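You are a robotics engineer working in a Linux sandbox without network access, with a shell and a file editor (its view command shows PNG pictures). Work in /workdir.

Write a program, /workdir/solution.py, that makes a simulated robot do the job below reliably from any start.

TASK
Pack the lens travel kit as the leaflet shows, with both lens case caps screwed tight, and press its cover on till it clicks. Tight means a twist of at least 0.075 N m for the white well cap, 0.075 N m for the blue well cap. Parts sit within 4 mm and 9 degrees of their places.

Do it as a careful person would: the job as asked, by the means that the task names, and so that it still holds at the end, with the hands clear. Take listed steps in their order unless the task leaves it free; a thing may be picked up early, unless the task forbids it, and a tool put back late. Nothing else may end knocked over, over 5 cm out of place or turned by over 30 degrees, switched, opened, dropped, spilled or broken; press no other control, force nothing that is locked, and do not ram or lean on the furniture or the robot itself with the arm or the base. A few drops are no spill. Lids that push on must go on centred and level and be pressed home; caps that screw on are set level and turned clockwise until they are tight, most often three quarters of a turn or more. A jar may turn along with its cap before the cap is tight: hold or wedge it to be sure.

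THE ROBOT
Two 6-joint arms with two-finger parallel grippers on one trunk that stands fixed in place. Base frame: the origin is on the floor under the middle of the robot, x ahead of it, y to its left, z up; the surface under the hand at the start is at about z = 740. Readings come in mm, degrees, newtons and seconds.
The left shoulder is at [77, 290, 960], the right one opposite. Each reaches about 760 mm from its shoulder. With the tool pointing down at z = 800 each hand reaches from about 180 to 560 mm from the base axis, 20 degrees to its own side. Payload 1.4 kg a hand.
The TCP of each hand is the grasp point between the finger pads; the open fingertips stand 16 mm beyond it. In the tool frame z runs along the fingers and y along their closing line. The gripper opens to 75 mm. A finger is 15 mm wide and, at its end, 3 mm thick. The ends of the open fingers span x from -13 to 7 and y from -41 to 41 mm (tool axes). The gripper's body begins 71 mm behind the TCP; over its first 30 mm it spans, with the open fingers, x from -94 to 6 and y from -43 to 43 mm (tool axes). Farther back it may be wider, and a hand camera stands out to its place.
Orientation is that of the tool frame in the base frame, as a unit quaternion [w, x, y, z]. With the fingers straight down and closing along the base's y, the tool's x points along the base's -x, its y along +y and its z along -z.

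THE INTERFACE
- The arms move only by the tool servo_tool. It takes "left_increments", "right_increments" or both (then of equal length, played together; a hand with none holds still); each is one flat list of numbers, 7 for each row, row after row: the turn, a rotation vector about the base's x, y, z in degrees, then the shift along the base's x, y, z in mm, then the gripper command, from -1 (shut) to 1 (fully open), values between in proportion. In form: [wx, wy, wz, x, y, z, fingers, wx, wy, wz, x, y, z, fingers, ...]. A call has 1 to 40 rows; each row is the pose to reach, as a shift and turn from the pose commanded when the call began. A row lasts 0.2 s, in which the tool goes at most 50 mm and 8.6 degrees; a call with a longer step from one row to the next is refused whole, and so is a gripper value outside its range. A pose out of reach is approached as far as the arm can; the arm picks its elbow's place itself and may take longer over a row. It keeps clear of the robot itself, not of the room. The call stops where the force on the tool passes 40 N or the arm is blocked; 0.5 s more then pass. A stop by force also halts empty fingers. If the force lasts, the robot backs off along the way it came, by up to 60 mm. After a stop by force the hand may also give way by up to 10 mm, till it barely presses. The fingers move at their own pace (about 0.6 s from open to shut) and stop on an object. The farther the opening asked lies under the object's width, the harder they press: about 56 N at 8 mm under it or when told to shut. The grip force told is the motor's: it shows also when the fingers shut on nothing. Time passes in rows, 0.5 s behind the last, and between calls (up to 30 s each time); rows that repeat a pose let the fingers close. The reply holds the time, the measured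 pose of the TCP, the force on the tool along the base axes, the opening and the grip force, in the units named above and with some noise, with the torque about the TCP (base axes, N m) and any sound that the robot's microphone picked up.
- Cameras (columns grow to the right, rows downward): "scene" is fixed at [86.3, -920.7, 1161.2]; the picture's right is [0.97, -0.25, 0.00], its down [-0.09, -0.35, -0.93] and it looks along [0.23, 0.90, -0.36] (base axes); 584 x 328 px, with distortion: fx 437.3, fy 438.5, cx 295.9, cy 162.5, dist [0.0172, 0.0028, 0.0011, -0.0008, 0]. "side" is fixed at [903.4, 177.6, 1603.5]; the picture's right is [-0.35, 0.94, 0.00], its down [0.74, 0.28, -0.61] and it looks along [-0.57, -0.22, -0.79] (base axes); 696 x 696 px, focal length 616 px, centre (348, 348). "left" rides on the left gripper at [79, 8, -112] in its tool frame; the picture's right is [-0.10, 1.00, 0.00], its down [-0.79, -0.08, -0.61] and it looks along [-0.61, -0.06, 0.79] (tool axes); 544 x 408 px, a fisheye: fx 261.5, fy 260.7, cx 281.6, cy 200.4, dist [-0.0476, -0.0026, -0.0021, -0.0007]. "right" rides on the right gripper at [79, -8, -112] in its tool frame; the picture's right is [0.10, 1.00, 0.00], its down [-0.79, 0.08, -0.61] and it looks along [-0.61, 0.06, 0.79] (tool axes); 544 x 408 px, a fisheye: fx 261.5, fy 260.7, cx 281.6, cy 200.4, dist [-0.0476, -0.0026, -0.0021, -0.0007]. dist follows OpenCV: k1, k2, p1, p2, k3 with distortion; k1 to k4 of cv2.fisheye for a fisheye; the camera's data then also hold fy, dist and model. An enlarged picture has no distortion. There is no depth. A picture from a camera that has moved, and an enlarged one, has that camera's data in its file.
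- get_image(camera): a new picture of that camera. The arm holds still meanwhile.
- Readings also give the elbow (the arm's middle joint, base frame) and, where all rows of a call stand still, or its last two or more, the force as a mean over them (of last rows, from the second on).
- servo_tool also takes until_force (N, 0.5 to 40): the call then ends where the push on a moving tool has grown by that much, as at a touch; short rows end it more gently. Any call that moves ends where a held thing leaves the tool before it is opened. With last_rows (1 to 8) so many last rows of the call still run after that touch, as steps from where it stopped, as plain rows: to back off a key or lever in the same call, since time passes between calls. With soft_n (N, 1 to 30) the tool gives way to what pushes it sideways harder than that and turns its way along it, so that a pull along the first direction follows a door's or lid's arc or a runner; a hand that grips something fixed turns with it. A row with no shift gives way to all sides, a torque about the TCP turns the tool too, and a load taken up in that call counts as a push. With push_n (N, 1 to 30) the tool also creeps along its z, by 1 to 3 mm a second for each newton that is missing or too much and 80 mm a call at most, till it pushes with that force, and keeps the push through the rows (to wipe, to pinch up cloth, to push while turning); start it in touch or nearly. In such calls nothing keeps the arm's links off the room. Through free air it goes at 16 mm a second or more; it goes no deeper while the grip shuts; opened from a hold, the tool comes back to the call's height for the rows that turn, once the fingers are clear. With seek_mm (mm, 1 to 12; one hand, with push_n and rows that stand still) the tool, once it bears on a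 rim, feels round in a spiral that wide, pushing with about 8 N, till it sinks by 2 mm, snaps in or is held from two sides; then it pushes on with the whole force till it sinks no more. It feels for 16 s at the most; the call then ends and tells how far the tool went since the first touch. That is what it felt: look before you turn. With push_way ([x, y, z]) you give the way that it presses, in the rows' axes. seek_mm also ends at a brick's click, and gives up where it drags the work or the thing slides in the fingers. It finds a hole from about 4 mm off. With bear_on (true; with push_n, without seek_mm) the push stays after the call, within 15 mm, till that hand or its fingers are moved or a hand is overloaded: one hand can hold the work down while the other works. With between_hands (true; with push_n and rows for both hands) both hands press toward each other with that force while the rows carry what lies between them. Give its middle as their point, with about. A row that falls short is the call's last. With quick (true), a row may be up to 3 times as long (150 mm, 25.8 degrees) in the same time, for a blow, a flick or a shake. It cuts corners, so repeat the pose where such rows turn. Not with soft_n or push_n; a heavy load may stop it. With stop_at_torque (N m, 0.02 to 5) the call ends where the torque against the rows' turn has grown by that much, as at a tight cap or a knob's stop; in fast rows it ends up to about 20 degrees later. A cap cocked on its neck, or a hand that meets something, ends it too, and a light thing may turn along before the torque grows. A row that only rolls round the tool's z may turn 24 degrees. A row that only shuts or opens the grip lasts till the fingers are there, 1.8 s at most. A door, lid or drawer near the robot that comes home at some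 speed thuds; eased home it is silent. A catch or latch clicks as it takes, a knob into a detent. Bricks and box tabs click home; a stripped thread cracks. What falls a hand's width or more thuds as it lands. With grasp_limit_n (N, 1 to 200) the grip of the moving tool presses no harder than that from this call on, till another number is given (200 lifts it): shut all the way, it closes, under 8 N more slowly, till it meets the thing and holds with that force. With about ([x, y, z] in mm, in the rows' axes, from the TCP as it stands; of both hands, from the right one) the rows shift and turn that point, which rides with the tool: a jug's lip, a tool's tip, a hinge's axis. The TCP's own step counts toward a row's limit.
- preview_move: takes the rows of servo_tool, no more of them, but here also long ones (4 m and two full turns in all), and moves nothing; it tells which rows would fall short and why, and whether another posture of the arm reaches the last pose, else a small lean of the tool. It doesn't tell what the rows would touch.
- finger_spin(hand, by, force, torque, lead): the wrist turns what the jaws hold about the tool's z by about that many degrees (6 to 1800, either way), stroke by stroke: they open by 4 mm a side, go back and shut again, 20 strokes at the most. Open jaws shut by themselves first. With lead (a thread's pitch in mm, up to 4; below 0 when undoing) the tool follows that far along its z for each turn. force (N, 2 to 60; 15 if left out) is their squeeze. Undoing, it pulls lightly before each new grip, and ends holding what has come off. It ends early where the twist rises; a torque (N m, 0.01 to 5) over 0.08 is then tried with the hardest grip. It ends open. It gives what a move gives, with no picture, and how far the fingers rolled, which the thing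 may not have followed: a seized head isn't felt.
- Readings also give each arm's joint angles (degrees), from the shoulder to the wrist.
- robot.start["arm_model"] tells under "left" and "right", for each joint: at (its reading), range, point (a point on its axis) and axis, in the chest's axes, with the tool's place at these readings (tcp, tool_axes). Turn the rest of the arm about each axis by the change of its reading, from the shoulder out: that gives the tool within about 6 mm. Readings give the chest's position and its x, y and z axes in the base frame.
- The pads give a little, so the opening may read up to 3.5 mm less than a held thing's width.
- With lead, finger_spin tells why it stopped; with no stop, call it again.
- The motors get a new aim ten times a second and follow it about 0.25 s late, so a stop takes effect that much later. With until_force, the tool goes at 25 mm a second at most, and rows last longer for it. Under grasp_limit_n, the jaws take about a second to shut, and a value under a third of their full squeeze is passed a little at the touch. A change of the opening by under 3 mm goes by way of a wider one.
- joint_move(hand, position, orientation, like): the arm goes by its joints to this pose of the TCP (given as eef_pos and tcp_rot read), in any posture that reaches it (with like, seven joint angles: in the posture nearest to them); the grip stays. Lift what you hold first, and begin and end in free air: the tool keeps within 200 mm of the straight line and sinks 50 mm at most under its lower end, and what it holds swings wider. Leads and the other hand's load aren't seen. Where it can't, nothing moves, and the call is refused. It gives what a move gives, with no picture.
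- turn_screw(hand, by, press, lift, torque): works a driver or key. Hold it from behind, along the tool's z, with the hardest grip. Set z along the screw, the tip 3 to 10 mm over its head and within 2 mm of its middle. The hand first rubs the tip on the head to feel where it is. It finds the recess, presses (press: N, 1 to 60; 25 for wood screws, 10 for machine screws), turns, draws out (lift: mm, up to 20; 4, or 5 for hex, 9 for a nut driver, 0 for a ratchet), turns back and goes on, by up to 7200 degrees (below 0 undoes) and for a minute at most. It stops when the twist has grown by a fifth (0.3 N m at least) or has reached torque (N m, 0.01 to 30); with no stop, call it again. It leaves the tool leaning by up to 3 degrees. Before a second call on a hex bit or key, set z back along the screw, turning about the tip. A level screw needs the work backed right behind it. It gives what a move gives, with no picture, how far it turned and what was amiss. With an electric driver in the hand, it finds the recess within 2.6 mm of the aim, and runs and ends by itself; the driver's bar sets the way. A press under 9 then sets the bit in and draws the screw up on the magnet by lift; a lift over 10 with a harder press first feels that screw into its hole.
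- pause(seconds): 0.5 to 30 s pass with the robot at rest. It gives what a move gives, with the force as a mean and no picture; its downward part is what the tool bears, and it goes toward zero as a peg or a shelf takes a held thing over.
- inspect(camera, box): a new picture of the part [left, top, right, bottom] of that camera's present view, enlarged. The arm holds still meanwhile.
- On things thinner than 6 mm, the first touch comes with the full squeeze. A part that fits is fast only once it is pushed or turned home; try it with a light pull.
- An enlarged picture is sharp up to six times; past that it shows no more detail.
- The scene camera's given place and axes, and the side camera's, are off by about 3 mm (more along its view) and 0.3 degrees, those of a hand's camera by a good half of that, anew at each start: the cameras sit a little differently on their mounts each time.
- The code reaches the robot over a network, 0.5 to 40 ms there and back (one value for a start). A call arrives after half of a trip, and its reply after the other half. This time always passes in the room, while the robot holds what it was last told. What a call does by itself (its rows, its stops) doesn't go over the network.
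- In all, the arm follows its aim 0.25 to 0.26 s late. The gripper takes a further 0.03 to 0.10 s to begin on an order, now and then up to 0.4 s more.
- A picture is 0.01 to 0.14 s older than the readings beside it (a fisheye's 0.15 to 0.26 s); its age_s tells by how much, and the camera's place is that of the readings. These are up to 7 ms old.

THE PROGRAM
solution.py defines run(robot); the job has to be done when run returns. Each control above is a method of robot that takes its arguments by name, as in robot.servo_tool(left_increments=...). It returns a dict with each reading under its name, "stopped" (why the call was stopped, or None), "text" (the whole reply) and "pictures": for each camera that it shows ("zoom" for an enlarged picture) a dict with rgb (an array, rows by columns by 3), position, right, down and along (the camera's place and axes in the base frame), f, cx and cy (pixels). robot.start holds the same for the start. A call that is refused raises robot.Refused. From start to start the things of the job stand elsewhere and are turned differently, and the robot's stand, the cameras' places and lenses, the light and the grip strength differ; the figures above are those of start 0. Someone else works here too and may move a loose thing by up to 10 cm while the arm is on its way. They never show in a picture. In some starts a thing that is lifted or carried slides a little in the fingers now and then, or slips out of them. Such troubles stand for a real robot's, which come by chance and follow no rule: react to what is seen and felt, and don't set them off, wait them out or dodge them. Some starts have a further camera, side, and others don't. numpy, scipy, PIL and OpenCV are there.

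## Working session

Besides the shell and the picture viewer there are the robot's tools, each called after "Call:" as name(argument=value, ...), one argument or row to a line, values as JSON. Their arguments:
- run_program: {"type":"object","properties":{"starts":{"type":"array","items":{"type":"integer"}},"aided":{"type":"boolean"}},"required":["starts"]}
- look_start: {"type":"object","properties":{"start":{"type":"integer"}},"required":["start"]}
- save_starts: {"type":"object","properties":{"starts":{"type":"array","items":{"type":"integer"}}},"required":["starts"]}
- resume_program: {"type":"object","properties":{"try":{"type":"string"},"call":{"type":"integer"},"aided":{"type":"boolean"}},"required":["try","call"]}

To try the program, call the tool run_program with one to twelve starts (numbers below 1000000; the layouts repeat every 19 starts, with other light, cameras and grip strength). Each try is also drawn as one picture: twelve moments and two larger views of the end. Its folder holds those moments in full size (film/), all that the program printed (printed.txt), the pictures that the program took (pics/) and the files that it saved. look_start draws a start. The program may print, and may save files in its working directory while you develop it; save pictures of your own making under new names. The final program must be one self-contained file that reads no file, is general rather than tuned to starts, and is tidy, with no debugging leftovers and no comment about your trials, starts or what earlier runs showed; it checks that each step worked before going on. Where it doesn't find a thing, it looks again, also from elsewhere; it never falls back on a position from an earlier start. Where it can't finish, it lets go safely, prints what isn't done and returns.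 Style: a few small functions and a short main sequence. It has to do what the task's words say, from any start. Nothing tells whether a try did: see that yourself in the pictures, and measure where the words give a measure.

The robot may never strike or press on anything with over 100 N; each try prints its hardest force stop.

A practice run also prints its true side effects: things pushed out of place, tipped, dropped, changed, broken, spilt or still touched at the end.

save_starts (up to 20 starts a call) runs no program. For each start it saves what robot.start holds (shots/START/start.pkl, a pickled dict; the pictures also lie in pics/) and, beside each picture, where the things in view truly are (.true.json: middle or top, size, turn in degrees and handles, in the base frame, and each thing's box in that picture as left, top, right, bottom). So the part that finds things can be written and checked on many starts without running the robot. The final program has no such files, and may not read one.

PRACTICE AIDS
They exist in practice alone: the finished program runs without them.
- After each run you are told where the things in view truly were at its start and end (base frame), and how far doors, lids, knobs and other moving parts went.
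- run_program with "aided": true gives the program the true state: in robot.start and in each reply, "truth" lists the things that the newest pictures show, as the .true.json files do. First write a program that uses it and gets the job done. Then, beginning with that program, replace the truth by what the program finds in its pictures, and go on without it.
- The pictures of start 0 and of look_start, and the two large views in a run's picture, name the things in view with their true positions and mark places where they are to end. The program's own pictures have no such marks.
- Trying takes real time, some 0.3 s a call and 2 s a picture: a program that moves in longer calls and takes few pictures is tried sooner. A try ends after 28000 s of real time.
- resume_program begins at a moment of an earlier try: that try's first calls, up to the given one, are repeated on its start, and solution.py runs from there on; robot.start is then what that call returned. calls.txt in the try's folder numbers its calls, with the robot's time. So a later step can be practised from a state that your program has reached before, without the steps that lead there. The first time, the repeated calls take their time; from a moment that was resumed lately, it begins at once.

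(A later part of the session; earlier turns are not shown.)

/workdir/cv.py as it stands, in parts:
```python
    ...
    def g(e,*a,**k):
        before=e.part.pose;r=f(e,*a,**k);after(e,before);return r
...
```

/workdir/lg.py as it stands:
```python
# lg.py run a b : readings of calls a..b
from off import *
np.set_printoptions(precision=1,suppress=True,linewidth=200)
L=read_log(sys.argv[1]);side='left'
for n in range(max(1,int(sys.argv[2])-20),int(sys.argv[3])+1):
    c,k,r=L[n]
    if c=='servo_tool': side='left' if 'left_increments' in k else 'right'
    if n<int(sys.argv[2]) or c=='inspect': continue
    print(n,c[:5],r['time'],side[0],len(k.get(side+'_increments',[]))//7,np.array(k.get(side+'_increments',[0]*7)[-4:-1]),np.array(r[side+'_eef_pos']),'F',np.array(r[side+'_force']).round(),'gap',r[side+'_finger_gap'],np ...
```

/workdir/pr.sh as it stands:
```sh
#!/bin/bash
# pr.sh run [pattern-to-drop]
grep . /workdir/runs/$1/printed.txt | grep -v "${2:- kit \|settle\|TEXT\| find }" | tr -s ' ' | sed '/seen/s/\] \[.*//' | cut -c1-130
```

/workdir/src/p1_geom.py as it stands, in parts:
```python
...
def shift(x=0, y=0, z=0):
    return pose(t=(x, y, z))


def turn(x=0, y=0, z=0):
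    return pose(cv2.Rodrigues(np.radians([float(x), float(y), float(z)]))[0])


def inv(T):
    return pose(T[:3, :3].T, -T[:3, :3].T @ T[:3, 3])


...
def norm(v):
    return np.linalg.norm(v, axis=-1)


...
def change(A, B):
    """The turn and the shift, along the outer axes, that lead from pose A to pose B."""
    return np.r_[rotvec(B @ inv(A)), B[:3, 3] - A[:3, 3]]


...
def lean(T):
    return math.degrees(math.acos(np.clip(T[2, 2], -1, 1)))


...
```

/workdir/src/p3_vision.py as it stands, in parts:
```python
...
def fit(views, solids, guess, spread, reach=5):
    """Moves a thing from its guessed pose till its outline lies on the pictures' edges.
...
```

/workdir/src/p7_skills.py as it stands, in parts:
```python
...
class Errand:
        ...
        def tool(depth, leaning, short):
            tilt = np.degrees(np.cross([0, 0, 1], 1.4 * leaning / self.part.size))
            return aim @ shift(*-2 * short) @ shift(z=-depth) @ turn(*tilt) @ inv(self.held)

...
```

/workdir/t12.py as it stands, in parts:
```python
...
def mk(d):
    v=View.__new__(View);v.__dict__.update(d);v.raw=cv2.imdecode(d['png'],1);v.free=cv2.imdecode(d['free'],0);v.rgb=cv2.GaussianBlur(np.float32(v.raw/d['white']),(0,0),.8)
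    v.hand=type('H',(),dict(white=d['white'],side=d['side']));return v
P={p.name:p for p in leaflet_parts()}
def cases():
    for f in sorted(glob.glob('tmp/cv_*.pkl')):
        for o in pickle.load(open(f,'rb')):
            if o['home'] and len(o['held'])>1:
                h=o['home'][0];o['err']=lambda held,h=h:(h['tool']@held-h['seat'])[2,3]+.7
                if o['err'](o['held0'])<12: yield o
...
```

View /workdir/start0/pics/000_side.png

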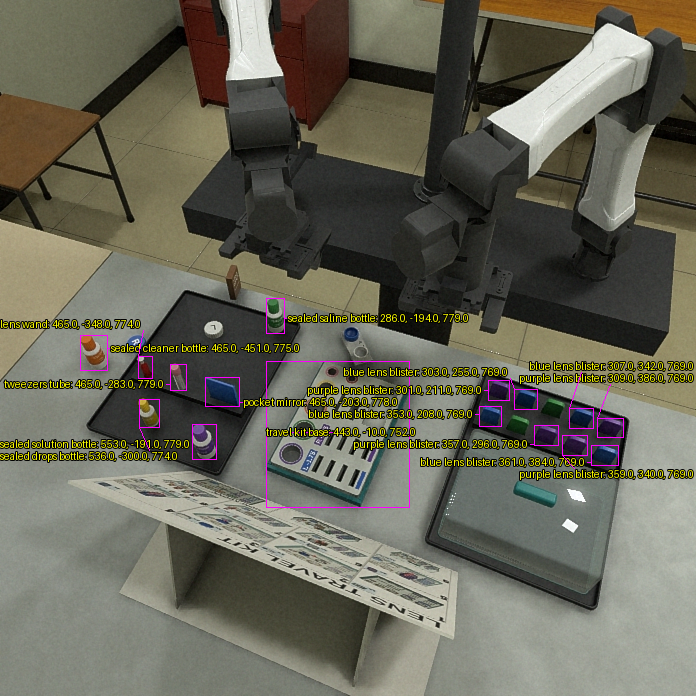

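```bash
cd /workdir; ./pr.sh 034_start53 ' kit \| find ' | sed -n '/== drops/,/TROUBLE/p' | head -14;  ./pr.sh 034_start53 ' kit \| find \| rest' | sed -n '/== lens/,/== white/p'; ./pr.sh 034_start69 ' kit \| find \| rest' | sed -n '/== lens/,/== white/p;/== twee/,/== wand/p'; ./pr.sh 034_start59 ' kit \| find \| rest' | sed -n '/== twee/,/== wand/p'; ./pr.sh 034_start45 ' kit \| find \| rest' | sed -n '/== white/,/home/p';  ./pr.sh 034_start54 ' kit \| find [^w]\| rest' | grep 'white\|pre 0.2'
```

```text
== drops bottle 772 right cost 2.7 width 13 tilt 35 z 58 [ 649.78 -343.8 739.9 ] 
 rest right [ 0.4 -0.03 -0.07 -0.78 1.58 2.6 ] e 42
 pre 0.98 0.98 [-0.03 0.1 0. -2. 1.25 0.66] z 740.6
 rest right [-0.17 -3.81 0.18 10.44 0.2 25.72] e 50
 pre 0.98 0.98 [-0.01 -0.05 0. -0.45 -0.15 -1.7 ] z 738.9
 settle [-10.06 -0.25 -15.43] e 54
 settle [ 2.53 -0.19 2.44] e 57
 settle [ 4.05 -0.16 6.31] e 57
 settle [ 4.19 -0.04 5.35] e 56
 settle [4.35 0.04 5.28] e 55
The drops bottle: something is in the way of the right hand.
TROUBLE 784
== drops bottle 827 right cost 3.9 width 13 tilt 40 z 57 [ 647.94 -343.56 740.21] 
 rest left [ 0.61 0.35 -0.02 1.52 0.76 0.34] e 121
== lens case 78 right cost 1.1 width 26 tilt 10 z 27 [ 215.11 -113. 738.32] 
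 pre 0.72 1.00 [ 0.05 0.06 -0.32 -0.43 0.19 2.76] z 741.1
 pre 0.63 0.99 [ 0.12 0.16 0.14 0.72 0.1 -0.26] z 740.8
 settle [-0.59 0.35 0.03] e 119
 gap 24.2 59.0
 seen 0.83 [282
 seen 0.72 [285, 71
 peck [1 1] [0. 0.] [ 0.56 -1.28 -0.42 5.99 2.17 3.41]
 peck [1 1] [-2.01 -1.1 ] [ 0.95 -0.58 -0.45 1.33 2.35 2.8 ]
 seen 0.72 [284, 72
 peck [-1 1] [-0.59 -0.62] [ 0.79 -0.23 0.12 -0.99 1.94 2.59]
 peck [-1 1] [-0.38 -1.89] [ 0.77 0.17 0.3 -1.42 1.9 2.39]
 seen 0.69 [285, 71
 peck [ 1 -1] [1.2 0.07] [ 0.08 -0.32 0.15 1.66 -1.63 -1.19]
 home [-0.04 -0.51 0.08 1.52 -1.48 -0.76]
 seen 0.68 [356, 236
== white cap 134 right cost 6.8 width 32 tilt 5 z 19 [ 295.88 -409.16 743.48] 
== lens case 78 right cost 0.8 width 26 tilt 0 z 26 [ 547.99 -489.01 740.51] 
 pre 0.75 0.99 [ 0.13 0.12 -0.56 0.85 -0.81 -0.7 ] z 739.8
 pre 0.93 1.00 [ 0.08 0.05 0.01 0.51 0.41 -0.43] z 739.4
 settle [ 0.23 1.67 -0.09] e 57
 gap 24.5 59.9
 seen 0.33 [203
 seen 0.34 [214, 192
 peck [ 1 -1] [0. 0.] [ 0.51 0.43 -0.38 -1.08 1.84 12.14]
 peck [ 1 -1] [ 0.54 -0.92] [ 0.37 0.08 -0.65 0.04 -0.27 10.48]
 seen 0.46 [199, 199
 peck [-1 -1] [-0.2 -0.82] [-0.09 0.08 0.46 -1.41 -4.43 8.4 ]
 peck [-1 -1] [0.4 0.98] [-0.31 0.11 0.36 -1.32 -1.43 8.25]
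 seen 0.58 [201, 198
 peck [1 1] [1.01 0.66] [-0.27 0.94 -0.36 -2.26 4.79 8.18]
 peck [1 1] [ 2.35 -0.89] [ 0.53 1.05 -0.74 -0.93 4.99 7.38]
 seen 0.59 [203, 193
 peck [-1 1] [-1.45 0.25] [ 1.85 4.09 0.97 -20.45 7.38 5.92]
 peck [-1 1] [ 1.27 -0.52] [ 1.33 3.62 0.18 -14.8 8.67 5.99]
 seen 0.64 [207, 194
 peck [ 1 -1] [ 1.03 -1.36] [ 0.75 0.22 -0.06 -1.65 0.58 5.05]
 peck [ 1 -1] [ 2.36 -2.32] [-1.1 -0.27 -0.37 3.63 -6.31 4.94]
 seen 0.83 [212, 195
 peck [ 1 -1] [0.19 1.89] [-0.22 -0.47 -0.16 1.73 0.5 -0.93]
 home [-0.22 -0.37 -0.32 1.39 0.43 -0.68]
 seen 0.90 [283, 233
== white cap 168 right cost 10.4 width 32 tilt 50 z 17 [ 720.87 -463.64 742.52] 
== tweezers tube 644 right cost 0.6 width 14 tilt 15 z 65 [ 572.63 -331.32 746.18] 
 pre 0.98 0.90 [ 0.08 0.13 -0. 1.38 1.39 0.8 ] z 747.0
 pre 0.97 0.99 [ 0. 0.13 0. -0.08 0.07 -0.12] z 746.9
 settle [-0.13 -0.32 -1.91] e 59
 settle [0.45 0.28 0.79] e 59
 gap 12.7 60.2
 seen 0.77 [124
 seen 0.85 [124, 20
 peck [0 0] [0. 0.] [-0.42 0.09 -0.08 -0.93 -2.34 17.11]
 peck [0 0] [0.47 1.17] [-0.09 0.02 0.07 -2.13 0.36 16.69]
 seen 0.82 [125, 17
 peck [0 0] [-0.74 -0.41] [-0.34 0.27 -0.01 -1.67 -2.04 16.56]
 peck [0 0] [-0.28 0.4 ] [-0.27 0. 0.18 0.25 -1.31 0.75]
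 home [-0.18 -0.13 0.15 0.78 -1.27 -0.85]
 seen 0.93 [203, 25
== wand 691 right cost 4.0 width 12 tilt 35 z 40 [ 572.51 -395.9 747.64] 
== tweezers tube 570 right cost 0.8 width 14 tilt 20 z 65 [ 509.58 -331.09 746.48] 
 pre 0.87 0.92 [ 0.12 -0.06 0. -0.4 1.28 -1.05] z 745.4
 pre 0.91 1.00 [ 0.22 -0.03 0. 0.62 0.95 -0.23] z 745.2
 settle [-0.92 0.85 -1.42] e 94
 gap 12.9 58.9
 seen 0.81 [128
 seen 0.88 [128, 63
 peck [0 0] [0. 0.] [-0.21 0.13 0.13 -1.81 -1.83 16.88]
 peck [0 0] [0.9 0.91] [-0.09 0.13 0.2 -1.92 -0.56 16.46]
 seen 0.91 [129, 67
 peck [0 0] [-0.79 -0.32] [-0.01 0.06 0.1 -1.78 -1.61 16.38]
 peck [0 0] [-0.3 0.33] [-0.26 0.04 -0.09 -1.26 -1.67 16. ]
 seen 0.92 [129, 66
 peck [0 0] [ 1.12 -0.43] [-0.32 0.23 0.03 0.31 -3.33 15.81]
 peck [0 0] [1.53 1.02] [ 0.2 -0.11 -0.14 1.96 -0.24 16.12]
 seen 0.92 [129, 62
 peck [0 0] [-0.64 1.33] [-0.29 -0.03 -0.06 0.17 -0.37 0.46]
 home [-0.29 -0.03 -0.06 -0.03 -0.38 -1.24]
 seen 0.91 [206, 85
== wand 636 right cost 1.5 width 12 tilt 10 z 40 [ 508.34 -395.41 750.04] 
== white cap 111 right cost 5.7 width 32 tilt 20 z 20 [ 538.74 -362.45 742.39] 
 pre 0.89 1.00 [-0. 0.1 -0. -0.1 -0.77 0.07] z 742.5
 pre 0.74 1.00 [-0.04 0.23 -0. -0.24 0.14 -0.07] z 742.4
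 settle [-0.45 -0.49 0.29] e 81
 gap 30.7 57.1
 seen 0.54 [138
 seen 0.54 [139, 60
 peck [0 0] [0. 0.] [ 0.03 0.24 0.21 -2.03 0.02 7.08]
 peck [0 0] [ 1.02 -0.01] [-0.23 0.28 0.15 -1.1 -2.25 7.12]
 seen 0.53 [139, 69
 peck [0 0] [-0.84 0.16] [-0.05 -0.16 -0.07 0.89 -1.22 7.5 ]
 peck [0 0] [-1.7 0.85] [ 0.12 -0.13 -0.12 0.55 1. 0.56]
 home [ 0.12 -0.13 -0.09 0.67 1.14 0.36]
 find white cap 0.92 [ 237. -297. 745.] 0.26 [ 379. -475. 743.]
== white cap 107 right cost 6.3 width 32 tilt 10 z 19 [ 236.59 -297.44 745.39] 
 pre 0.24 0.00 [-0.03 0.1 -0. -0.26 0.14 -0.19] z 745.4
The white cap: it is not where it was.
 find white cap 0.91 [ 328. -274. 745.] 0.28 [ 416. -280. 740.] 0.22 [469. 66. 740.]
== white cap 153 right cost 5.6 width 32 tilt 0 z 18 [ 327.91 -274.36 745.42] 
```

```bash
cd /workdir && python3 lg.py 034_start53 773 786 j | cut -c1-150; ./pr.sh 034_start69 ' kit \| find \| rest' >/dev/null; grep -A24 '== lens' runs/034_start69/printed.txt | grep 'seen\|rest\|kit' | cut -c1-120; python3 rp.py 034_start69 84,100 | tail -3
```

```text
773 servo 1160.5 r 17 [ 232.8 -261.4   53.1] [ 651.9 -341.2  904.4] F [13. -2.  2.] gap 31.7 [-5. 57.  0. 42. 47. 87. -3.]  
774 pause 1161.5 r 0 [0 0 0] [ 651.5 -342.8  903.1] F [ 1.  0. -0.] gap 31.7 [-5. 57.  0. 42. 47. 87. -3.]  
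775 pause 1162.5 r 0 [0 0 0] [ 651.5 -342.8  903.1] F [ 0. -0.  0.] gap 31.7 [-5. 57.  0. 42. 47. 87. -3.]  
777 servo 1164.2 r 5 [ -1.7  -1.1 -65.9] [ 660.6 -344.6  861.6] F [-5.  1.  2.] gap 31.4 [-5. 58.  0. 50. 36. 87. -3.]  
778 pause 1165.2 r 0 [0 0 0] [ 660.6 -344.5  861.6] F [-2.  0.  3.] gap 31.7 [-5. 58.  0. 50. 36. 87. -3.]  
780 servo 1167.7 r 9 [ -5.6  -0.2 -58. ] [ 660.1 -344.7  807.5] F [-2. -0.  5.] gap 31.4 [-5. 62.  0. 54. 29. 86. -3.]  
781 servo 1169.9 r 8 [-5.  -0.2 -5.1] [ 647.3 -344.2  789.7] F [-1. -1.  3.] gap 31.4 [-5. 62.  0. 57. 28. 87. -3.]  
782 servo 1171.8 r 7 [1.2 0.4 1.1] [ 645.7 -344.2  785.9] F [-4.  1.  4.] gap 31.4 [-5. 63.  0. 56. 29. 87. -3.]  
783 servo 1173.8 r 7 [ 1.3 -0.1  2.1] [ 645.5 -344.5  786.9] F [-0. -0.  2.] gap 31.7 [-5. 63.  0. 56. 30. 87. -3.]  
784 servo 1175.8 r 7 [ 1.1 -0.2  1.4] [ 645.3 -344.7  787. ] F [-4.  0.  2.] gap 31.7 [-5. 63.  0. 55. 30. 87. -3.]  
785 servo 1176.9 r 2 [0. 0. 0.] [ 646.  -345.   787.2] F [-1. -1.  1.] gap 39.6 [-5. 63.  0. 55. 30. 87. -3.]  
786 servo 1178.9 r 7 [-2.5 -0.  56.9] [ 639.6 -346.6  828.6] F [-14.   1.  -1.] gap 39.6 [-5. 62.  0. 48. 41. 87. -3.]  
     rest right [-0.27 -0.33 -0.22 -0.36  1.96  2.66] e 43
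     rest right [-0.26 -0.02  0.24  0.74 -2.26  2.5 ] e 54
     rest right [-0.13  0.31 -0.19  0.19 -0.06 -2.2 ] e 61
     kit right 0.98 1224 [ 0.02  0.13  0.02 -0.4   0.48 -0.25]
     seen 0.33 [203] [-0.46 -0.93  2.48 -1.01  0.12 -0.06]
     rest right [-0.16 -0.35  0.34 -1.24 -0.01  3.13] e 74
     kit right 1.00 1113 [ 0.07 -0.04 -0.08  0.58 -0.57 -0.07]
     kit left 0.96 977 [-0.44  0.23  0.02 -0.93 -0.44  0.98]
     seen 0.34 [214, 192] [ 1.64 -0.32  2.34 -0.86  0.65 -3.16]
     rest right [-0.28 -0.26 -0.17 -0.73 -0.91 -0.33] e 71
     rest right [ 0.25 -0.05  0.09  0.26  0.37  1.67] e 70
     kit right 1.00 1122 [ 0.03  0.02 -0.01  0.14  0.06 -0.02]
     kit left 0.96 971 [ 0.01 -0.01 -0.04 -0.08 -0.02 -0.07]
     seen 0.46 [199, 199] [-2.08 -0.49  3.36 -1.39  1.39 -1.59]
     rest right [ 0.11  0.03  0.11 -0.87  1.74  0.08] e 71
     rest right [-0.01  0.26  0.05 -0.77 -1.36 -1.92] e 71
end: Done()
```

View /workdir/tmp/s.png

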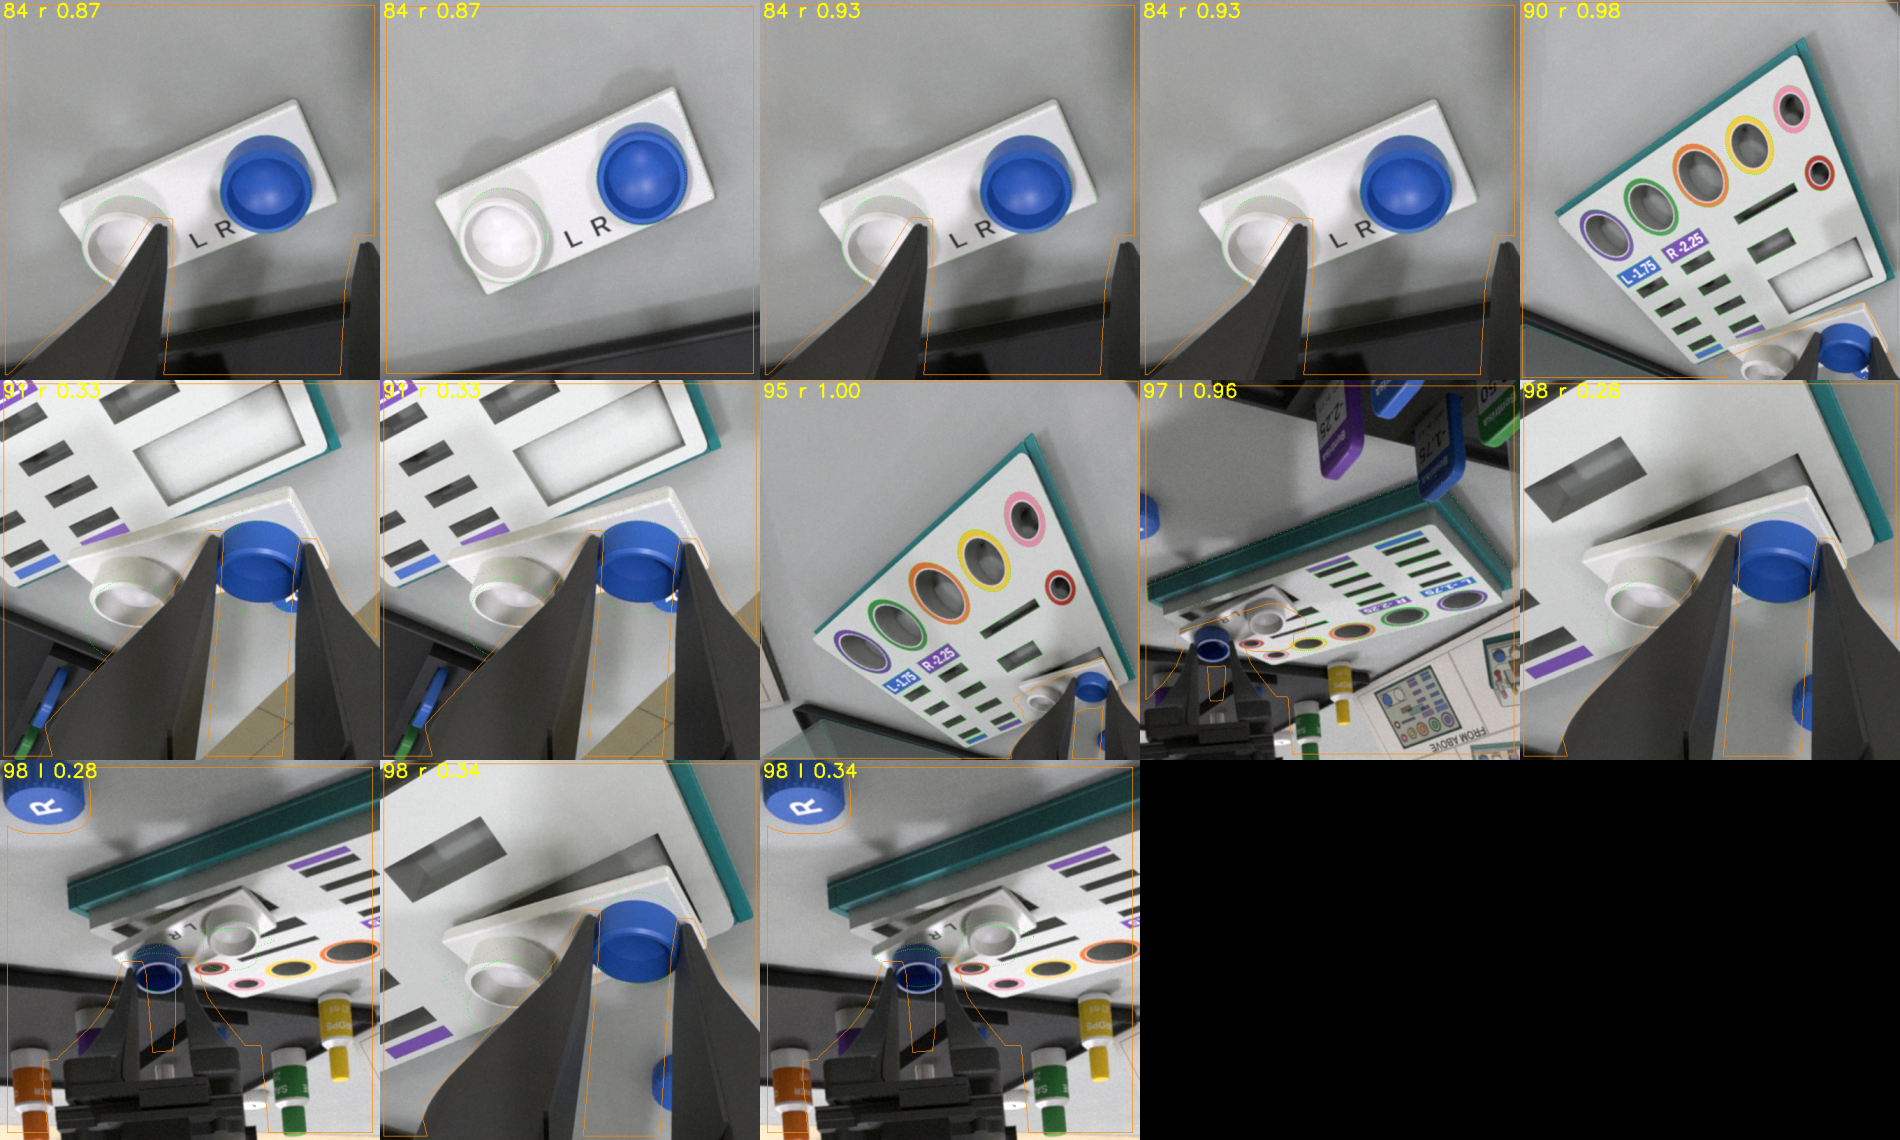

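```bash
cd /workdir && python3 lg.py 034_start69 85 94 | cut -c1-150; cat > q.py <<'EOF'
import glob,re,collections,numpy as np
np.set_printoptions(precision=1,suppress=True)
for f in sorted(glob.glob('runs/034*/printed.txt')):
    S=[];name=None
    def flush():
        if len(S)>1:
            d=np.array(S[0][1])+S[1][1]
            if abs(d[:3]).max()>4 or abs(d[3:]).max()>3.5 or min(S[0][0],S[1][0])<.5: print(f[9:16],name,[s[0] for s in S[:3]],d)
    for l in open(f):
        m=re.match(r'== (\D+ \d+) (\w)\w+ cost (\S+) width (\d+) tilt (\d+)',l)
        if m: flush();S=[];name=m[1]+' w'+m[4]
        elif l.split()[:1]==['seen']: S.append((float(l.split()[1]),[float(x) for x in l.rsplit('[',1)[1].strip(']\n ').split()]))
    flush()
EOF
python3 q.py; cat cv.py t12.py
```

```text
85 servo 140.2 r 8 [  0.2   1.5 -45.2] [ 514.9 -497.9  765.4] F [-0.  1.  1.] gap 44.0   
86 servo 141.3 r 2 [0. 0. 0.] [ 515.1 -497.9  764.9] F [0. 0. 2.] gap 24.5   
87 servo 142.7 r 4 [-0.1 -1.8 26.1] [ 512.8 -498.   781.5] F [ 1.  1. -2.] gap 24.5   
88 servo 147.4 r 21 [-66.8 428.5 116.3] [448.1 -69.6 903.7] F [-10.  -8.  -4.] gap 24.4   
89 pause 148.5 r 0 [0 0 0] [448.5 -69.4 904. ] F [-3. -2. -1.] gap 24.4   
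92 servo 150.0 r 4 [ -0.8   2.7 -54.4] [445.9 -68.  850.6] F [ 1. -0.  1.] gap 24.4   
93 servo 152.0 r 7 [ -0.2   0.7 -52. ] [446.  -65.9 801.6] F [-4. -2.  2.] gap 24.4   
94 pause 153.0 r 0 [0 0 0] [446.1 -66.  801.8] F [ 0. -1.  2.] gap 24.4   
start44 mirror 505 w5 [0.42, 0.9, 0.85] [-0.2 -0.2  0.1  0.4 -0.2  0.2]
start45 white cap 111 w32 [0.54, 0.54, 0.53] [ 4.2 -2.6  0.   1.2  2.1 -2.8]
start45 blue blister 339 w7 [0.8, 0.98, 0.95] [-4.3  1.5 -0.  -0.7 -1.1  1. ]
start46 white cap 109 w32 [0.49, 0.61, 0.64] [ 5.  -3.   0.1  0.7  0.9 -2.4]
start46 mirror 510 w5 [0.66, 0.77, 0.83] [ 1.1 -0.8  0.   0.8  1.  -3.6]
start46 cover 761 w15 [0.93, 0.95, 1.0] [ 1.4 -0.5  0.   0.9  1.8 -5.9]
start52 purple blister 497 w7 [0.46, 0.57, 0.78] [ 1.9  0.4  0.   0.4 -3.   2.4]
start52 cover 797 w15 [0.73, 0.94, 0.97] [ 1.6  0.6  0.  -2.1  5.   2.2]
start53 white cap 134 w32 [0.49, 0.68, 0.64] [ 5.3 -1.8 -0.   0.1 -0.2 -1.6]
start53 purple blister 468 w7 [0.76, 0.52, 0.71] [-4.1  0.5 -0.  -0.4 -1.1  0.3]
start53 mirror 535 w5 [0.59, 0.7, 0.73] [-1.8 -0.4 -0.   0.1 -0.4 -4.1]
start53 wipes 579 w12 [1.0, 0.82, 0.84] [-3.8 -0.7 -0.   0.6 -3.6  1.2]
start54 purple blister 420 w7 [0.39, 0.61, 0.7] [ 1.   0.7 -0.  -0.5  1.7 -0.3]
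start55 white cap 148 w32 [0.61, 0.58, 0.78] [ 5.5 -2.3 -0.   0.6  1.2 -1.5]
start55 purple blister 474 w28 [0.71, 0.76, 0.56] [-1.1 -7.2  0.1  0.9 -0.2 -0.5]
start57 white cap 113 w32 [0.63, 0.55, 0.57] [ 3.4  5.3  0.1 -0.3  0.4 -1.9]
start58 blue cap 166 w32 [0.98, 0.32, 0.97] [-1.8  0.  -0.  -0.9  0.3  0.4]
start58 blue blister 258 w7 [0.91, 0.85, 0.87] [-5.5  1.1 -0.  -0.  -1.4  0.2]
start58 purple blister 465 w7 [1.0, 0.8, 0.92] [-0.4  0.1 -0.1 -0.5 -1.3 -4.3]
start69 lens case 78 w26 [0.33, 0.34, 0.46] [ 1.2 -1.2  4.8 -1.9  0.8 -3.2]
start69 blue blister 357 w28 [0.85, 0.76, 0.7] [-3.2 -5.4 -0.   2.5 -1.8 -0.9]
start69 blue blister 389 w28 [0.82, 0.85, 0.69] [-3.5 -6.1 -0.   2.  -1.4 -0.5]
start69 purple blister 482 w28 [0.9, 0.79, 0.61] [-3.8 -7.5 -0.1  1.9 -1.1 -0.2]
start69 cover 854 w55 [0.69, 0.69, 0.99] [ 0.2 -0.1 -0.1  0.8  0.1 -5.2]
# cv.py run : caches the views of approach and of the held sightings -> tmp/cv_run.pkl
from rp import *
run=sys.argv[1]
d=f'/workdir/runs/{run}';s=open(d+'/solution.py').read().split('import pickle, traceback')[0]
G={};exec(compile(s,'sol','exec'),G);R=Replay(run);G['REC']=R
cf=d+'/search.pkl';C=pickle.load(open(cf,'rb')) if os.path.exists(cf) else {};s0=G['search'];f0=G['fit']
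def search2(v,p,*a):
    k=(R.n,p.name)
    if k not in C: C[k]=[tuple(x) for x in s0(v,p,*a)];pickle.dump(C,open(cf,'wb'))
    return [G['Find'](*x) for x in C[k]]
G['search']=search2
OUT=[];LAST=[];E_=G['Errand']
def fit2(views,solids,guess,spread,*a,**k):
    r=f0(views,solids,guess,spread,*a,**k);LAST.append((list(views),solids,guess,spread,r.pose));del LAST[:-12];return r
G['fit']=fit2
def pv(v): return dict(png=cv2.imencode('.png',v.raw)[1],free=cv2.imencode('.png',v.free)[1],f=v.f,centre=v.centre,pose=v.pose,tool=v.tool,white=v.hand.white,side=v.hand.side,gap=v.gap)
def pack_(f): return dict(views=[pv(v) for v in f[0]],solids=f[1],guess=f[2],spread=f[3],old=f[4],n=R.n)
def wrap(name,after):
    f=getattr(E_,name)
    def g(e,*a,**k):
        before=e.part.pose;r=f(e,*a,**k);after(e,before);return r
    setattr(E_,name,g)
wrap('approach',lambda e,T:OUT.append(dict(run=run,name=e.part.name,T0=T,T=e.part.pose,pre=pack_([f for f in LAST if len(f[0])==2][-1]),held=[],home=[])))
wrap('pick',lambda e,T:OUT[-1].update(held0=e.held))
wrap('sight_held',lambda e,T:len(OUT[-1]['held'])<3 and OUT[-1]['held'].append(dict(pack_(LAST[-1]),tool=e.hand.pose,held=e.held)))
sb=E_.sunk_below
def sb2(e,T):
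    if np.allclose(T,e.seat): OUT[-1]['home'].append(dict(n=R.n,tool=e.hand.pose,seat=T,held=e.held))
    return sb(e,T)
E_.sunk_below=sb2
try:
    with contextlib.redirect_stdout(io.StringIO()): G['run'](R)
except (Done,Exception) as e: print('end:',repr(e))
pickle.dump(OUT,open(f'tmp/cv_{run}.pkl','wb'))
import off
from off import *
np.set_printoptions(precision=1,suppress=True,linewidth=200,sign=' ',floatmode='fixed')
def mk(d):
    v=View.__new__(View);v.__dict__.update(d);v.raw=cv2.imdecode(d['png'],1);v.free=cv2.imdecode(d['free'],0);v.rgb=cv2.GaussianBlur(np.float32(v.raw/d['white']),(0,0),.8)
    v.hand=type('H',(),dict(white=d['white'],side=d['side']));return v
P={p.name:p for p in leaflet_parts()}
def cases():
    for f in sorted(glob.glob('tmp/cv_*.pkl')):
        for o in pickle.load(open(f,'rb')):
            if o['home'] and len(o['held'])>1:
                h=o['home'][0];o['err']=lambda held,h=h:(h['tool']@held-h['seat'])[2,3]+.7
                if o['err'](o['held0'])<12: yield o
def report(D):
    for k in sorted(D):
        v=np.array(D[k]);print('%-8s'%k,len(v),'mean',v.mean(0),'sd',v.std(0),'max',abs(v).max(0))
if __name__=='__main__':
  SET=[(.25,.001,.06,30),(.25,.4,.06,30),(.25,1,.06,30),(.4,.6,.12,30),(.12,.6,.06,30)]
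  D=collections.defaultdict(list)
  for o in cases():
    p=P[o['name']];row=[o['err'](o['held0'])]
    if sys.argv[1]=='held':
        c=o['held'][1];V=[mk(d) for d in c['views']];row.append(o['err'](c['held']))
    else: c=o['pre'];V=[mk(d) for d in c['views']]
    for off.BIAS,off.SLACK,off.NOISE,off.WORTH in SET:
        if sys.argv[1]=='held':
            s=max((fit(V,c['solids'],c['guess'],c['spread'],r) for r in(3,9)),key=lambda f:f.count);row.append(o['err'](inv(c['tool'])@s.pose))
        else:
            T=stand(V[::-1],p,stand(V[:1],p,o['T0'],8).pose,8).pose;row.append(row[0]+(T-o['T'])[2,3])
    if sys.argv[1]!='held': row.append(row[0]+(o['T0']-o['T'])[2,3])
    D[o['name'].split()[-1]].append(row)
  report(D)
```

```bash
cd /workdir && export OMP_NUM_THREADS=1; (timeout 500 python3 cv.py 034_start69 &  timeout 500 python3 cv.py 034_start45; wait) ; cat > t13.py <<'EOF'
# simulated slides: how well the fits recover
from t12 import *
rng=np.random.default_rng(int(sys.argv[1]))
def normal(V,p,g,spread):
    starts=[(0,3),(0,9)]+[(-4,3),(4,3)]*int(p.size[2]>20)
    return max((fit(V,p.solids,g@shift(z=z),spread,r) for z,r in starts),key=lambda s:s.count-abs((s.pose-g)[2,3]))
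def wide(V,p,g,tool):
    pads=tool@shift(z=10)
    G=[shift(z=z)@pads@turn(x,y)@inv(pads)@g for x,y in((0,0),(-10,0),(10,0),(0,-14),(0,14)) for z in(0,-7,-14)]
    return max((fit(V,p.solids,T,[6,6,3,3,3,4],6) for T in G),key=lambda s:s.count)
def err(a,b,p): d=change(a,b);return max(norm(d[3:]),lean(inv(a)@b)/2)
for i,o in enumerate(cases()):
    if i%6!=int(sys.argv[1]) and not(o['run']=='034_start69' and 'case' in o['name']): continue
    p=P[o['name']];c=o['held'][1];V=[mk(d) for d in c['views']];tool=c['tool']
    ref=normal(V,p,c['guess'],c['spread']);t0=time.time();w=wide(V,p,c['guess'],tool)
    row='%s %-9s ref %.2f wide %.2f x%.2f e%4.1f t%.1f'%(o['run'][-2:],o['name'][:9],ref.support,w.support,w.count/ref.count,err(w.pose,ref.pose,p),time.time()-t0)
    for z,a in((4,8),(9,15)):
        if p.size[2]<20 or 'cover' in p.name: z/=2
        pads=tool@shift(z=10);g=shift(z=z)@pads@turn(y=a*rng.choice([-1,1]))@inv(pads)@ref.pose
        n=normal(V,p,g,c['spread']);w=wide(V,p,g,tool)
        row+=' | n %.2f e%4.1f w %.2f x%.2f e%4.1f'%(n.support,err(n.pose,ref.pose,p),w.support,w.count/max(n.count,1),err(w.pose,ref.pose,p))
    print(row,flush=True)
EOF
timeout 300 python3 t13.py 0 > tmp/o1.txt & timeout 300 python3 t13.py 3 > tmp/o2.txt; wait; cat tmp/o1.txt tmp/o2.txt | sort -k2,3 | awk '{c[$2$3]++; if (c[$2$3]<=4) print}'
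```

```text
41 blue blis ref 0.82 wide 0.83 x1.01 e 0.2 t0.3 | n 0.84 e 1.9 w 0.83 x1.02 e 0.2 | n 0.75 e 3.7 w 0.82 x1.17 e 4.9
41 blue blis ref 0.88 wide 0.91 x1.05 e 3.1 t0.4 | n 0.88 e 1.5 w 0.90 x1.07 e 3.3 | n 0.79 e 8.6 w 0.90 x1.34 e 3.0
42 blue blis ref 0.85 wide 0.88 x1.03 e 0.4 t0.4 | n 0.84 e 0.7 w 0.88 x1.05 e 0.3 | n 0.80 e 2.5 w 0.87 x1.17 e 0.7
43 blue blis ref 0.70 wide 0.74 x1.06 e 0.5 t0.4 | n 0.69 e 0.2 w 0.73 x1.08 e 0.6 | n 0.50 e 8.0 w 0.72 x1.37 e 0.6
44 blue cap  ref 0.79 wide 0.79 x0.99 e 0.1 t0.4 | n 0.79 e 0.3 w 0.79 x1.01 e 0.1 | n 0.74 e 1.6 w 0.79 x1.08 e 0.2
45 blue cap  ref 0.85 wide 0.84 x0.99 e 0.1 t0.5 | n 0.84 e 0.1 w 0.84 x1.01 e 0.1 | n 0.85 e 0.2 w 0.84 x1.01 e 0.1
51 blue cap  ref 0.80 wide 0.80 x1.04 e 0.1 t0.4 | n 0.80 e 0.9 w 0.80 x1.01 e 0.5 | n 0.76 e 1.8 w 0.80 x1.06 e 0.2
53 blue cap  ref 0.68 wide 0.58 x1.05 e 5.2 t0.4 | n 0.67 e 0.2 w 0.61 x1.08 e 6.6 | n 0.57 e 5.8 w 0.68 x1.19 e 0.4
44 cleaner b ref 0.96 wide 0.96 x1.01 e 0.1 t0.7 | n 0.96 e 0.6 w 0.96 x1.00 e 0.4 | n 0.55 e10.7 w 0.96 x1.90 e 0.3
45 cleaner b ref 0.98 wide 0.97 x1.00 e 0.1 t0.7 | n 0.64 e 5.5 w 0.98 x1.48 e 0.3 | n 0.35 e14.3 w 0.97 x2.80 e 0.0
51 cleaner b ref 0.89 wide 0.89 x1.00 e 0.1 t0.6 | n 0.89 e 0.1 w 0.89 x1.00 e 0.1 | n 0.39 e10.7 w 0.89 x2.29 e 0.0
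54 cleaner b ref 0.93 wide 0.93 x1.01 e 0.4 t0.7 | n 0.64 e 4.9 w 0.93 x1.43 e 0.2 | n 0.38 e16.1 w 0.93 x3.01 e 0.2
42 cover     ref 0.84 wide 0.84 x1.00 e 5.4 t0.3 | n 0.80 e 4.2 w 0.85 x1.02 e 5.4 | n 0.73 e18.2 w 0.83 x1.29 e 0.4
45 cover     ref 0.96 wide 0.98 x1.01 e 0.4 t0.3 | n 0.95 e 1.2 w 0.98 x1.01 e 0.5 | n 0.65 e20.7 w 0.96 x1.55 e 0.7
49 cover     ref 0.84 wide 0.89 x1.03 e 5.2 t0.4 | n 0.71 e 8.2 w 0.87 x1.22 e 0.9 | n 0.71 e20.4 w 0.87 x1.97 e 2.2
55 cover     ref 0.73 wide 0.72 x1.35 e21.3 t0.2 | n 0.65 e14.1 w 0.86 x1.06 e31.5 | n 0.65 e21.7 w 0.89 x1.63 e38.5
41 drops bot ref 0.93 wide 0.93 x1.03 e 0.6 t0.6 | n 0.90 e 2.0 w 0.93 x1.04 e 0.2 | n 0.61 e 7.9 w 0.93 x1.56 e 0.1
43 drops bot ref 0.98 wide 0.98 x1.00 e 0.1 t0.7 | n 0.97 e 1.0 w 0.98 x1.03 e 0.3 | n 0.63 e 7.2 w 0.97 x1.59 e 0.3
53 drops bot ref 0.99 wide 0.98 x0.98 e 0.2 t0.6 | n 0.98 e 0.4 w 0.98 x1.00 e 0.2 | n 0.72 e 9.1 w 0.98 x1.46 e 0.2
69 drops bot ref 0.90 wide 0.92 x1.01 e 0.4 t0.6 | n 0.79 e 3.8 w 0.91 x1.17 e 0.3 | n 0.67 e10.7 w 0.93 x1.40 e 0.9
41 lens case ref 0.93 wide 0.94 x1.01 e 0.1 t0.6 | n 0.93 e 0.3 w 0.94 x0.99 e 0.1 | n 0.65 e 4.7 w 0.93 x1.45 e 0.2
45 lens case ref 0.86 wide 0.87 x1.02 e 0.1 t0.7 | n 0.73 e 1.2 w 0.87 x1.21 e 0.1 | n 0.50 e 7.6 w 0.87 x1.64 e 0.3
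55 lens case ref 0.78 wide 0.76 x0.98 e 0.1 t0.7 | n 0.75 e 1.8 w 0.78 x1.04 e 0.0 | n 0.46 e 7.0 w 0.78 x2.04 e 0.1
69 lens case ref 0.34 wide 0.76 x2.34 e 9.7 t0.7 | n 0.30 e 4.4 w 0.74 x2.70 e10.1 | n 0.79 e 9.3 w 0.79 x0.98 e 9.3
44 mirror    ref 0.94 wide 0.92 x0.99 e 0.1 t0.3 | n 0.95 e 0.8 w 0.92 x0.96 e 0.8 | n 0.37 e13.4 w 0.95 x2.74 e 0.9
45 mirror    ref 0.83 wide 0.89 x1.04 e 4.3 t0.4 | n 0.82 e 1.9 w 0.83 x1.02 e 1.1 | n 0.55 e13.1 w 0.84 x1.76 e 1.9
51 mirror    ref 0.90 wide 0.92 x1.03 e 1.0 t0.4 | n 0.92 e 0.6 w 0.92 x1.00 e 0.5 | n 0.62 e 5.5 w 0.92 x1.46 e 0.3
53 mirror    ref 0.72 wide 0.75 x1.06 e 6.3 t0.5 | n 0.71 e 4.2 w 0.80 x1.09 e 8.9 | n 0.76 e13.9 w 0.81 x1.16 e12.7
41 purple bl ref 0.62 wide 0.56 x1.01 e 5.6 t0.4 | n 0.53 e 2.9 w 0.58 x1.22 e 9.5 | n 0.63 e 8.8 w 0.56 x1.37 e 5.6
42 purple bl ref 0.84 wide 0.83 x1.01 e 0.5 t0.4 | n 0.84 e 1.1 w 0.85 x1.00 e 0.9 | n 0.66 e 8.6 w 0.85 x1.41 e 0.9
42 purple bl ref 0.87 wide 0.87 x1.00 e 0.2 t0.4 | n 0.87 e 0.3 w 0.87 x1.01 e 0.4 | n 0.80 e 1.6 w 0.88 x1.01 e 0.3
43 purple bl ref 0.88 wide 0.87 x0.98 e 0.5 t0.3 | n 0.80 e 1.0 w 0.87 x1.08 e 0.6 | n 0.69 e 3.2 w 0.80 x1.20 e 1.6
42 saline bo ref 0.84 wide 0.84 x1.00 e 0.1 t0.7 | n 0.80 e 1.1 w 0.83 x1.04 e 0.1 | n 0.38 e16.6 w 0.83 x2.19 e 0.1
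45 saline bo ref 0.89 wide 0.90 x1.00 e 0.0 t0.7 | n 0.60 e 5.9 w 0.90 x1.44 e 0.1 | n 0.42 e13.8 w 0.90 x2.22 e 0.1
49 saline bo ref 0.86 wide 0.87 x1.02 e 0.1 t0.7 | n 0.62 e 3.7 w 0.86 x1.37 e 0.1 | n 0.28 e14.8 w 0.87 x3.39 e 0.1
41 solution  ref 0.89 wide 0.88 x1.00 e 0.0 t0.7 | n 0.86 e 0.6 w 0.89 x1.03 e 0.1 | n 0.31 e16.2 w 0.89 x2.74 e 0.0
43 solution  ref 0.81 wide 0.85 x1.05 e 0.4 t0.7 | n 0.56 e 4.4 w 0.81 x1.41 e 0.1 | n 0.37 e17.9 w 0.81 x2.10 e 0.0
53 solution  ref 0.91 wide 0.91 x1.00 e 0.1 t0.7 | n 0.71 e 5.2 w 0.91 x1.28 e 0.1 | n 0.57 e 9.8 w 0.91 x1.57 e 0.1
55 solution  ref 0.87 wide 0.87 x1.01 e 0.8 t0.8 | n 0.86 e 0.9 w 0.87 x1.01 e 0.2 | n 0.21 e18.2 w 0.87 x4.72 e 0.1
42 tweezers  ref 0.81 wide 0.80 x0.99 e 0.0 t0.6 | n 0.56 e 5.3 w 0.86 x1.55 e 0.8 | n 0.48 e15.4 w 0.78 x1.64 e 0.1
45 tweezers  ref 0.87 wide 0.86 x1.00 e 0.1 t0.5 | n 0.72 e 4.6 w 0.86 x1.12 e 0.3 | n 0.65 e10.4 w 0.87 x1.43 e 0.5
49 tweezers  ref 0.87 wide 0.90 x1.03 e 0.5 t0.6 | n 0.87 e 0.2 w 0.89 x1.02 e 0.4 | n 0.58 e16.5 w 0.88 x1.94 e 0.2
44 wand      ref 0.93 wide 0.93 x1.02 e 0.1 t0.5 | n 0.91 e 0.4 w 0.92 x1.03 e 0.1 | n 0.28 e12.4 w 0.92 x4.37 e 0.1
45 wand      ref 0.96 wide 0.95 x0.98 e 0.3 t0.5 | n 0.90 e 1.6 w 0.96 x1.10 e 0.0 | n 0.66 e 6.1 w 0.95 x1.51 e 0.2
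51 wand      ref 0.84 wide 0.84 x1.02 e 0.1 t0.5 | n 0.84 e 0.0 w 0.86 x1.02 e 0.1 | n 0.85 e 0.3 w 0.85 x1.03 e 0.1
54 wand      ref 0.92 wide 0.54 x1.12 e14.0 t0.5 | n 0.90 e 6.0 w 0.91 x1.03 e 6.4 | n 0.76 e 7.0 w 0.90 x1.12 e 5.9
42 white cap ref 0.57 wide 0.57 x1.00 e 0.1 t0.5 | n 0.47 e 5.3 w 0.42 x1.31 e13.2 | n 0.51 e 6.2 w 0.55 x1.19 e 0.1
49 white cap ref 0.58 wide 0.45 x1.24 e11.7 t0.5 | n 0.60 e 0.3 w 0.62 x1.07 e 5.1 | n 0.48 e 3.3 w 0.61 x1.27 e 0.4
52 white cap ref 0.61 wide 0.35 x1.10 e13.8 t0.5 | n 0.56 e 3.5 w 0.39 x1.22 e14.2 | n 0.34 e 9.0 w 0.42 x2.21 e12.3
54 white cap ref 0.61 wide 0.63 x1.30 e 6.9 t0.5 | n 0.60 e 0.8 w 0.55 x1.16 e 6.8 | n 0.51 e 8.7 w 0.63 x1.72 e 3.7
41 wipes     ref 0.77 wide 0.77 x1.07 e 9.1 t0.4 | n 0.67 e 2.3 w 0.84 x1.21 e 7.6 | n 0.60 e10.7 w 0.79 x1.43 e 8.0
43 wipes     ref 0.89 wide 0.84 x0.93 e 6.2 t0.4 | n 0.85 e 5.9 w 0.87 x1.04 e 5.6 | n 0.83 e 7.4 w 0.83 x1.00 e 6.5
55 wipes     ref 0.79 wide 0.98 x1.24 e 0.5 t0.4 | n 0.91 e 0.2 w 0.98 x1.09 e 0.7 | n 0.59 e15.1 w 0.98 x1.76 e 0.5
69 wipes     ref 0.86 wide 0.87 x1.01 e 0.5 t0.4 | n 0.86 e 0.1 w 0.87 x1.01 e 0.5 | n 0.66 e 4.6 w 0.87 x1.40 e 0.7
```

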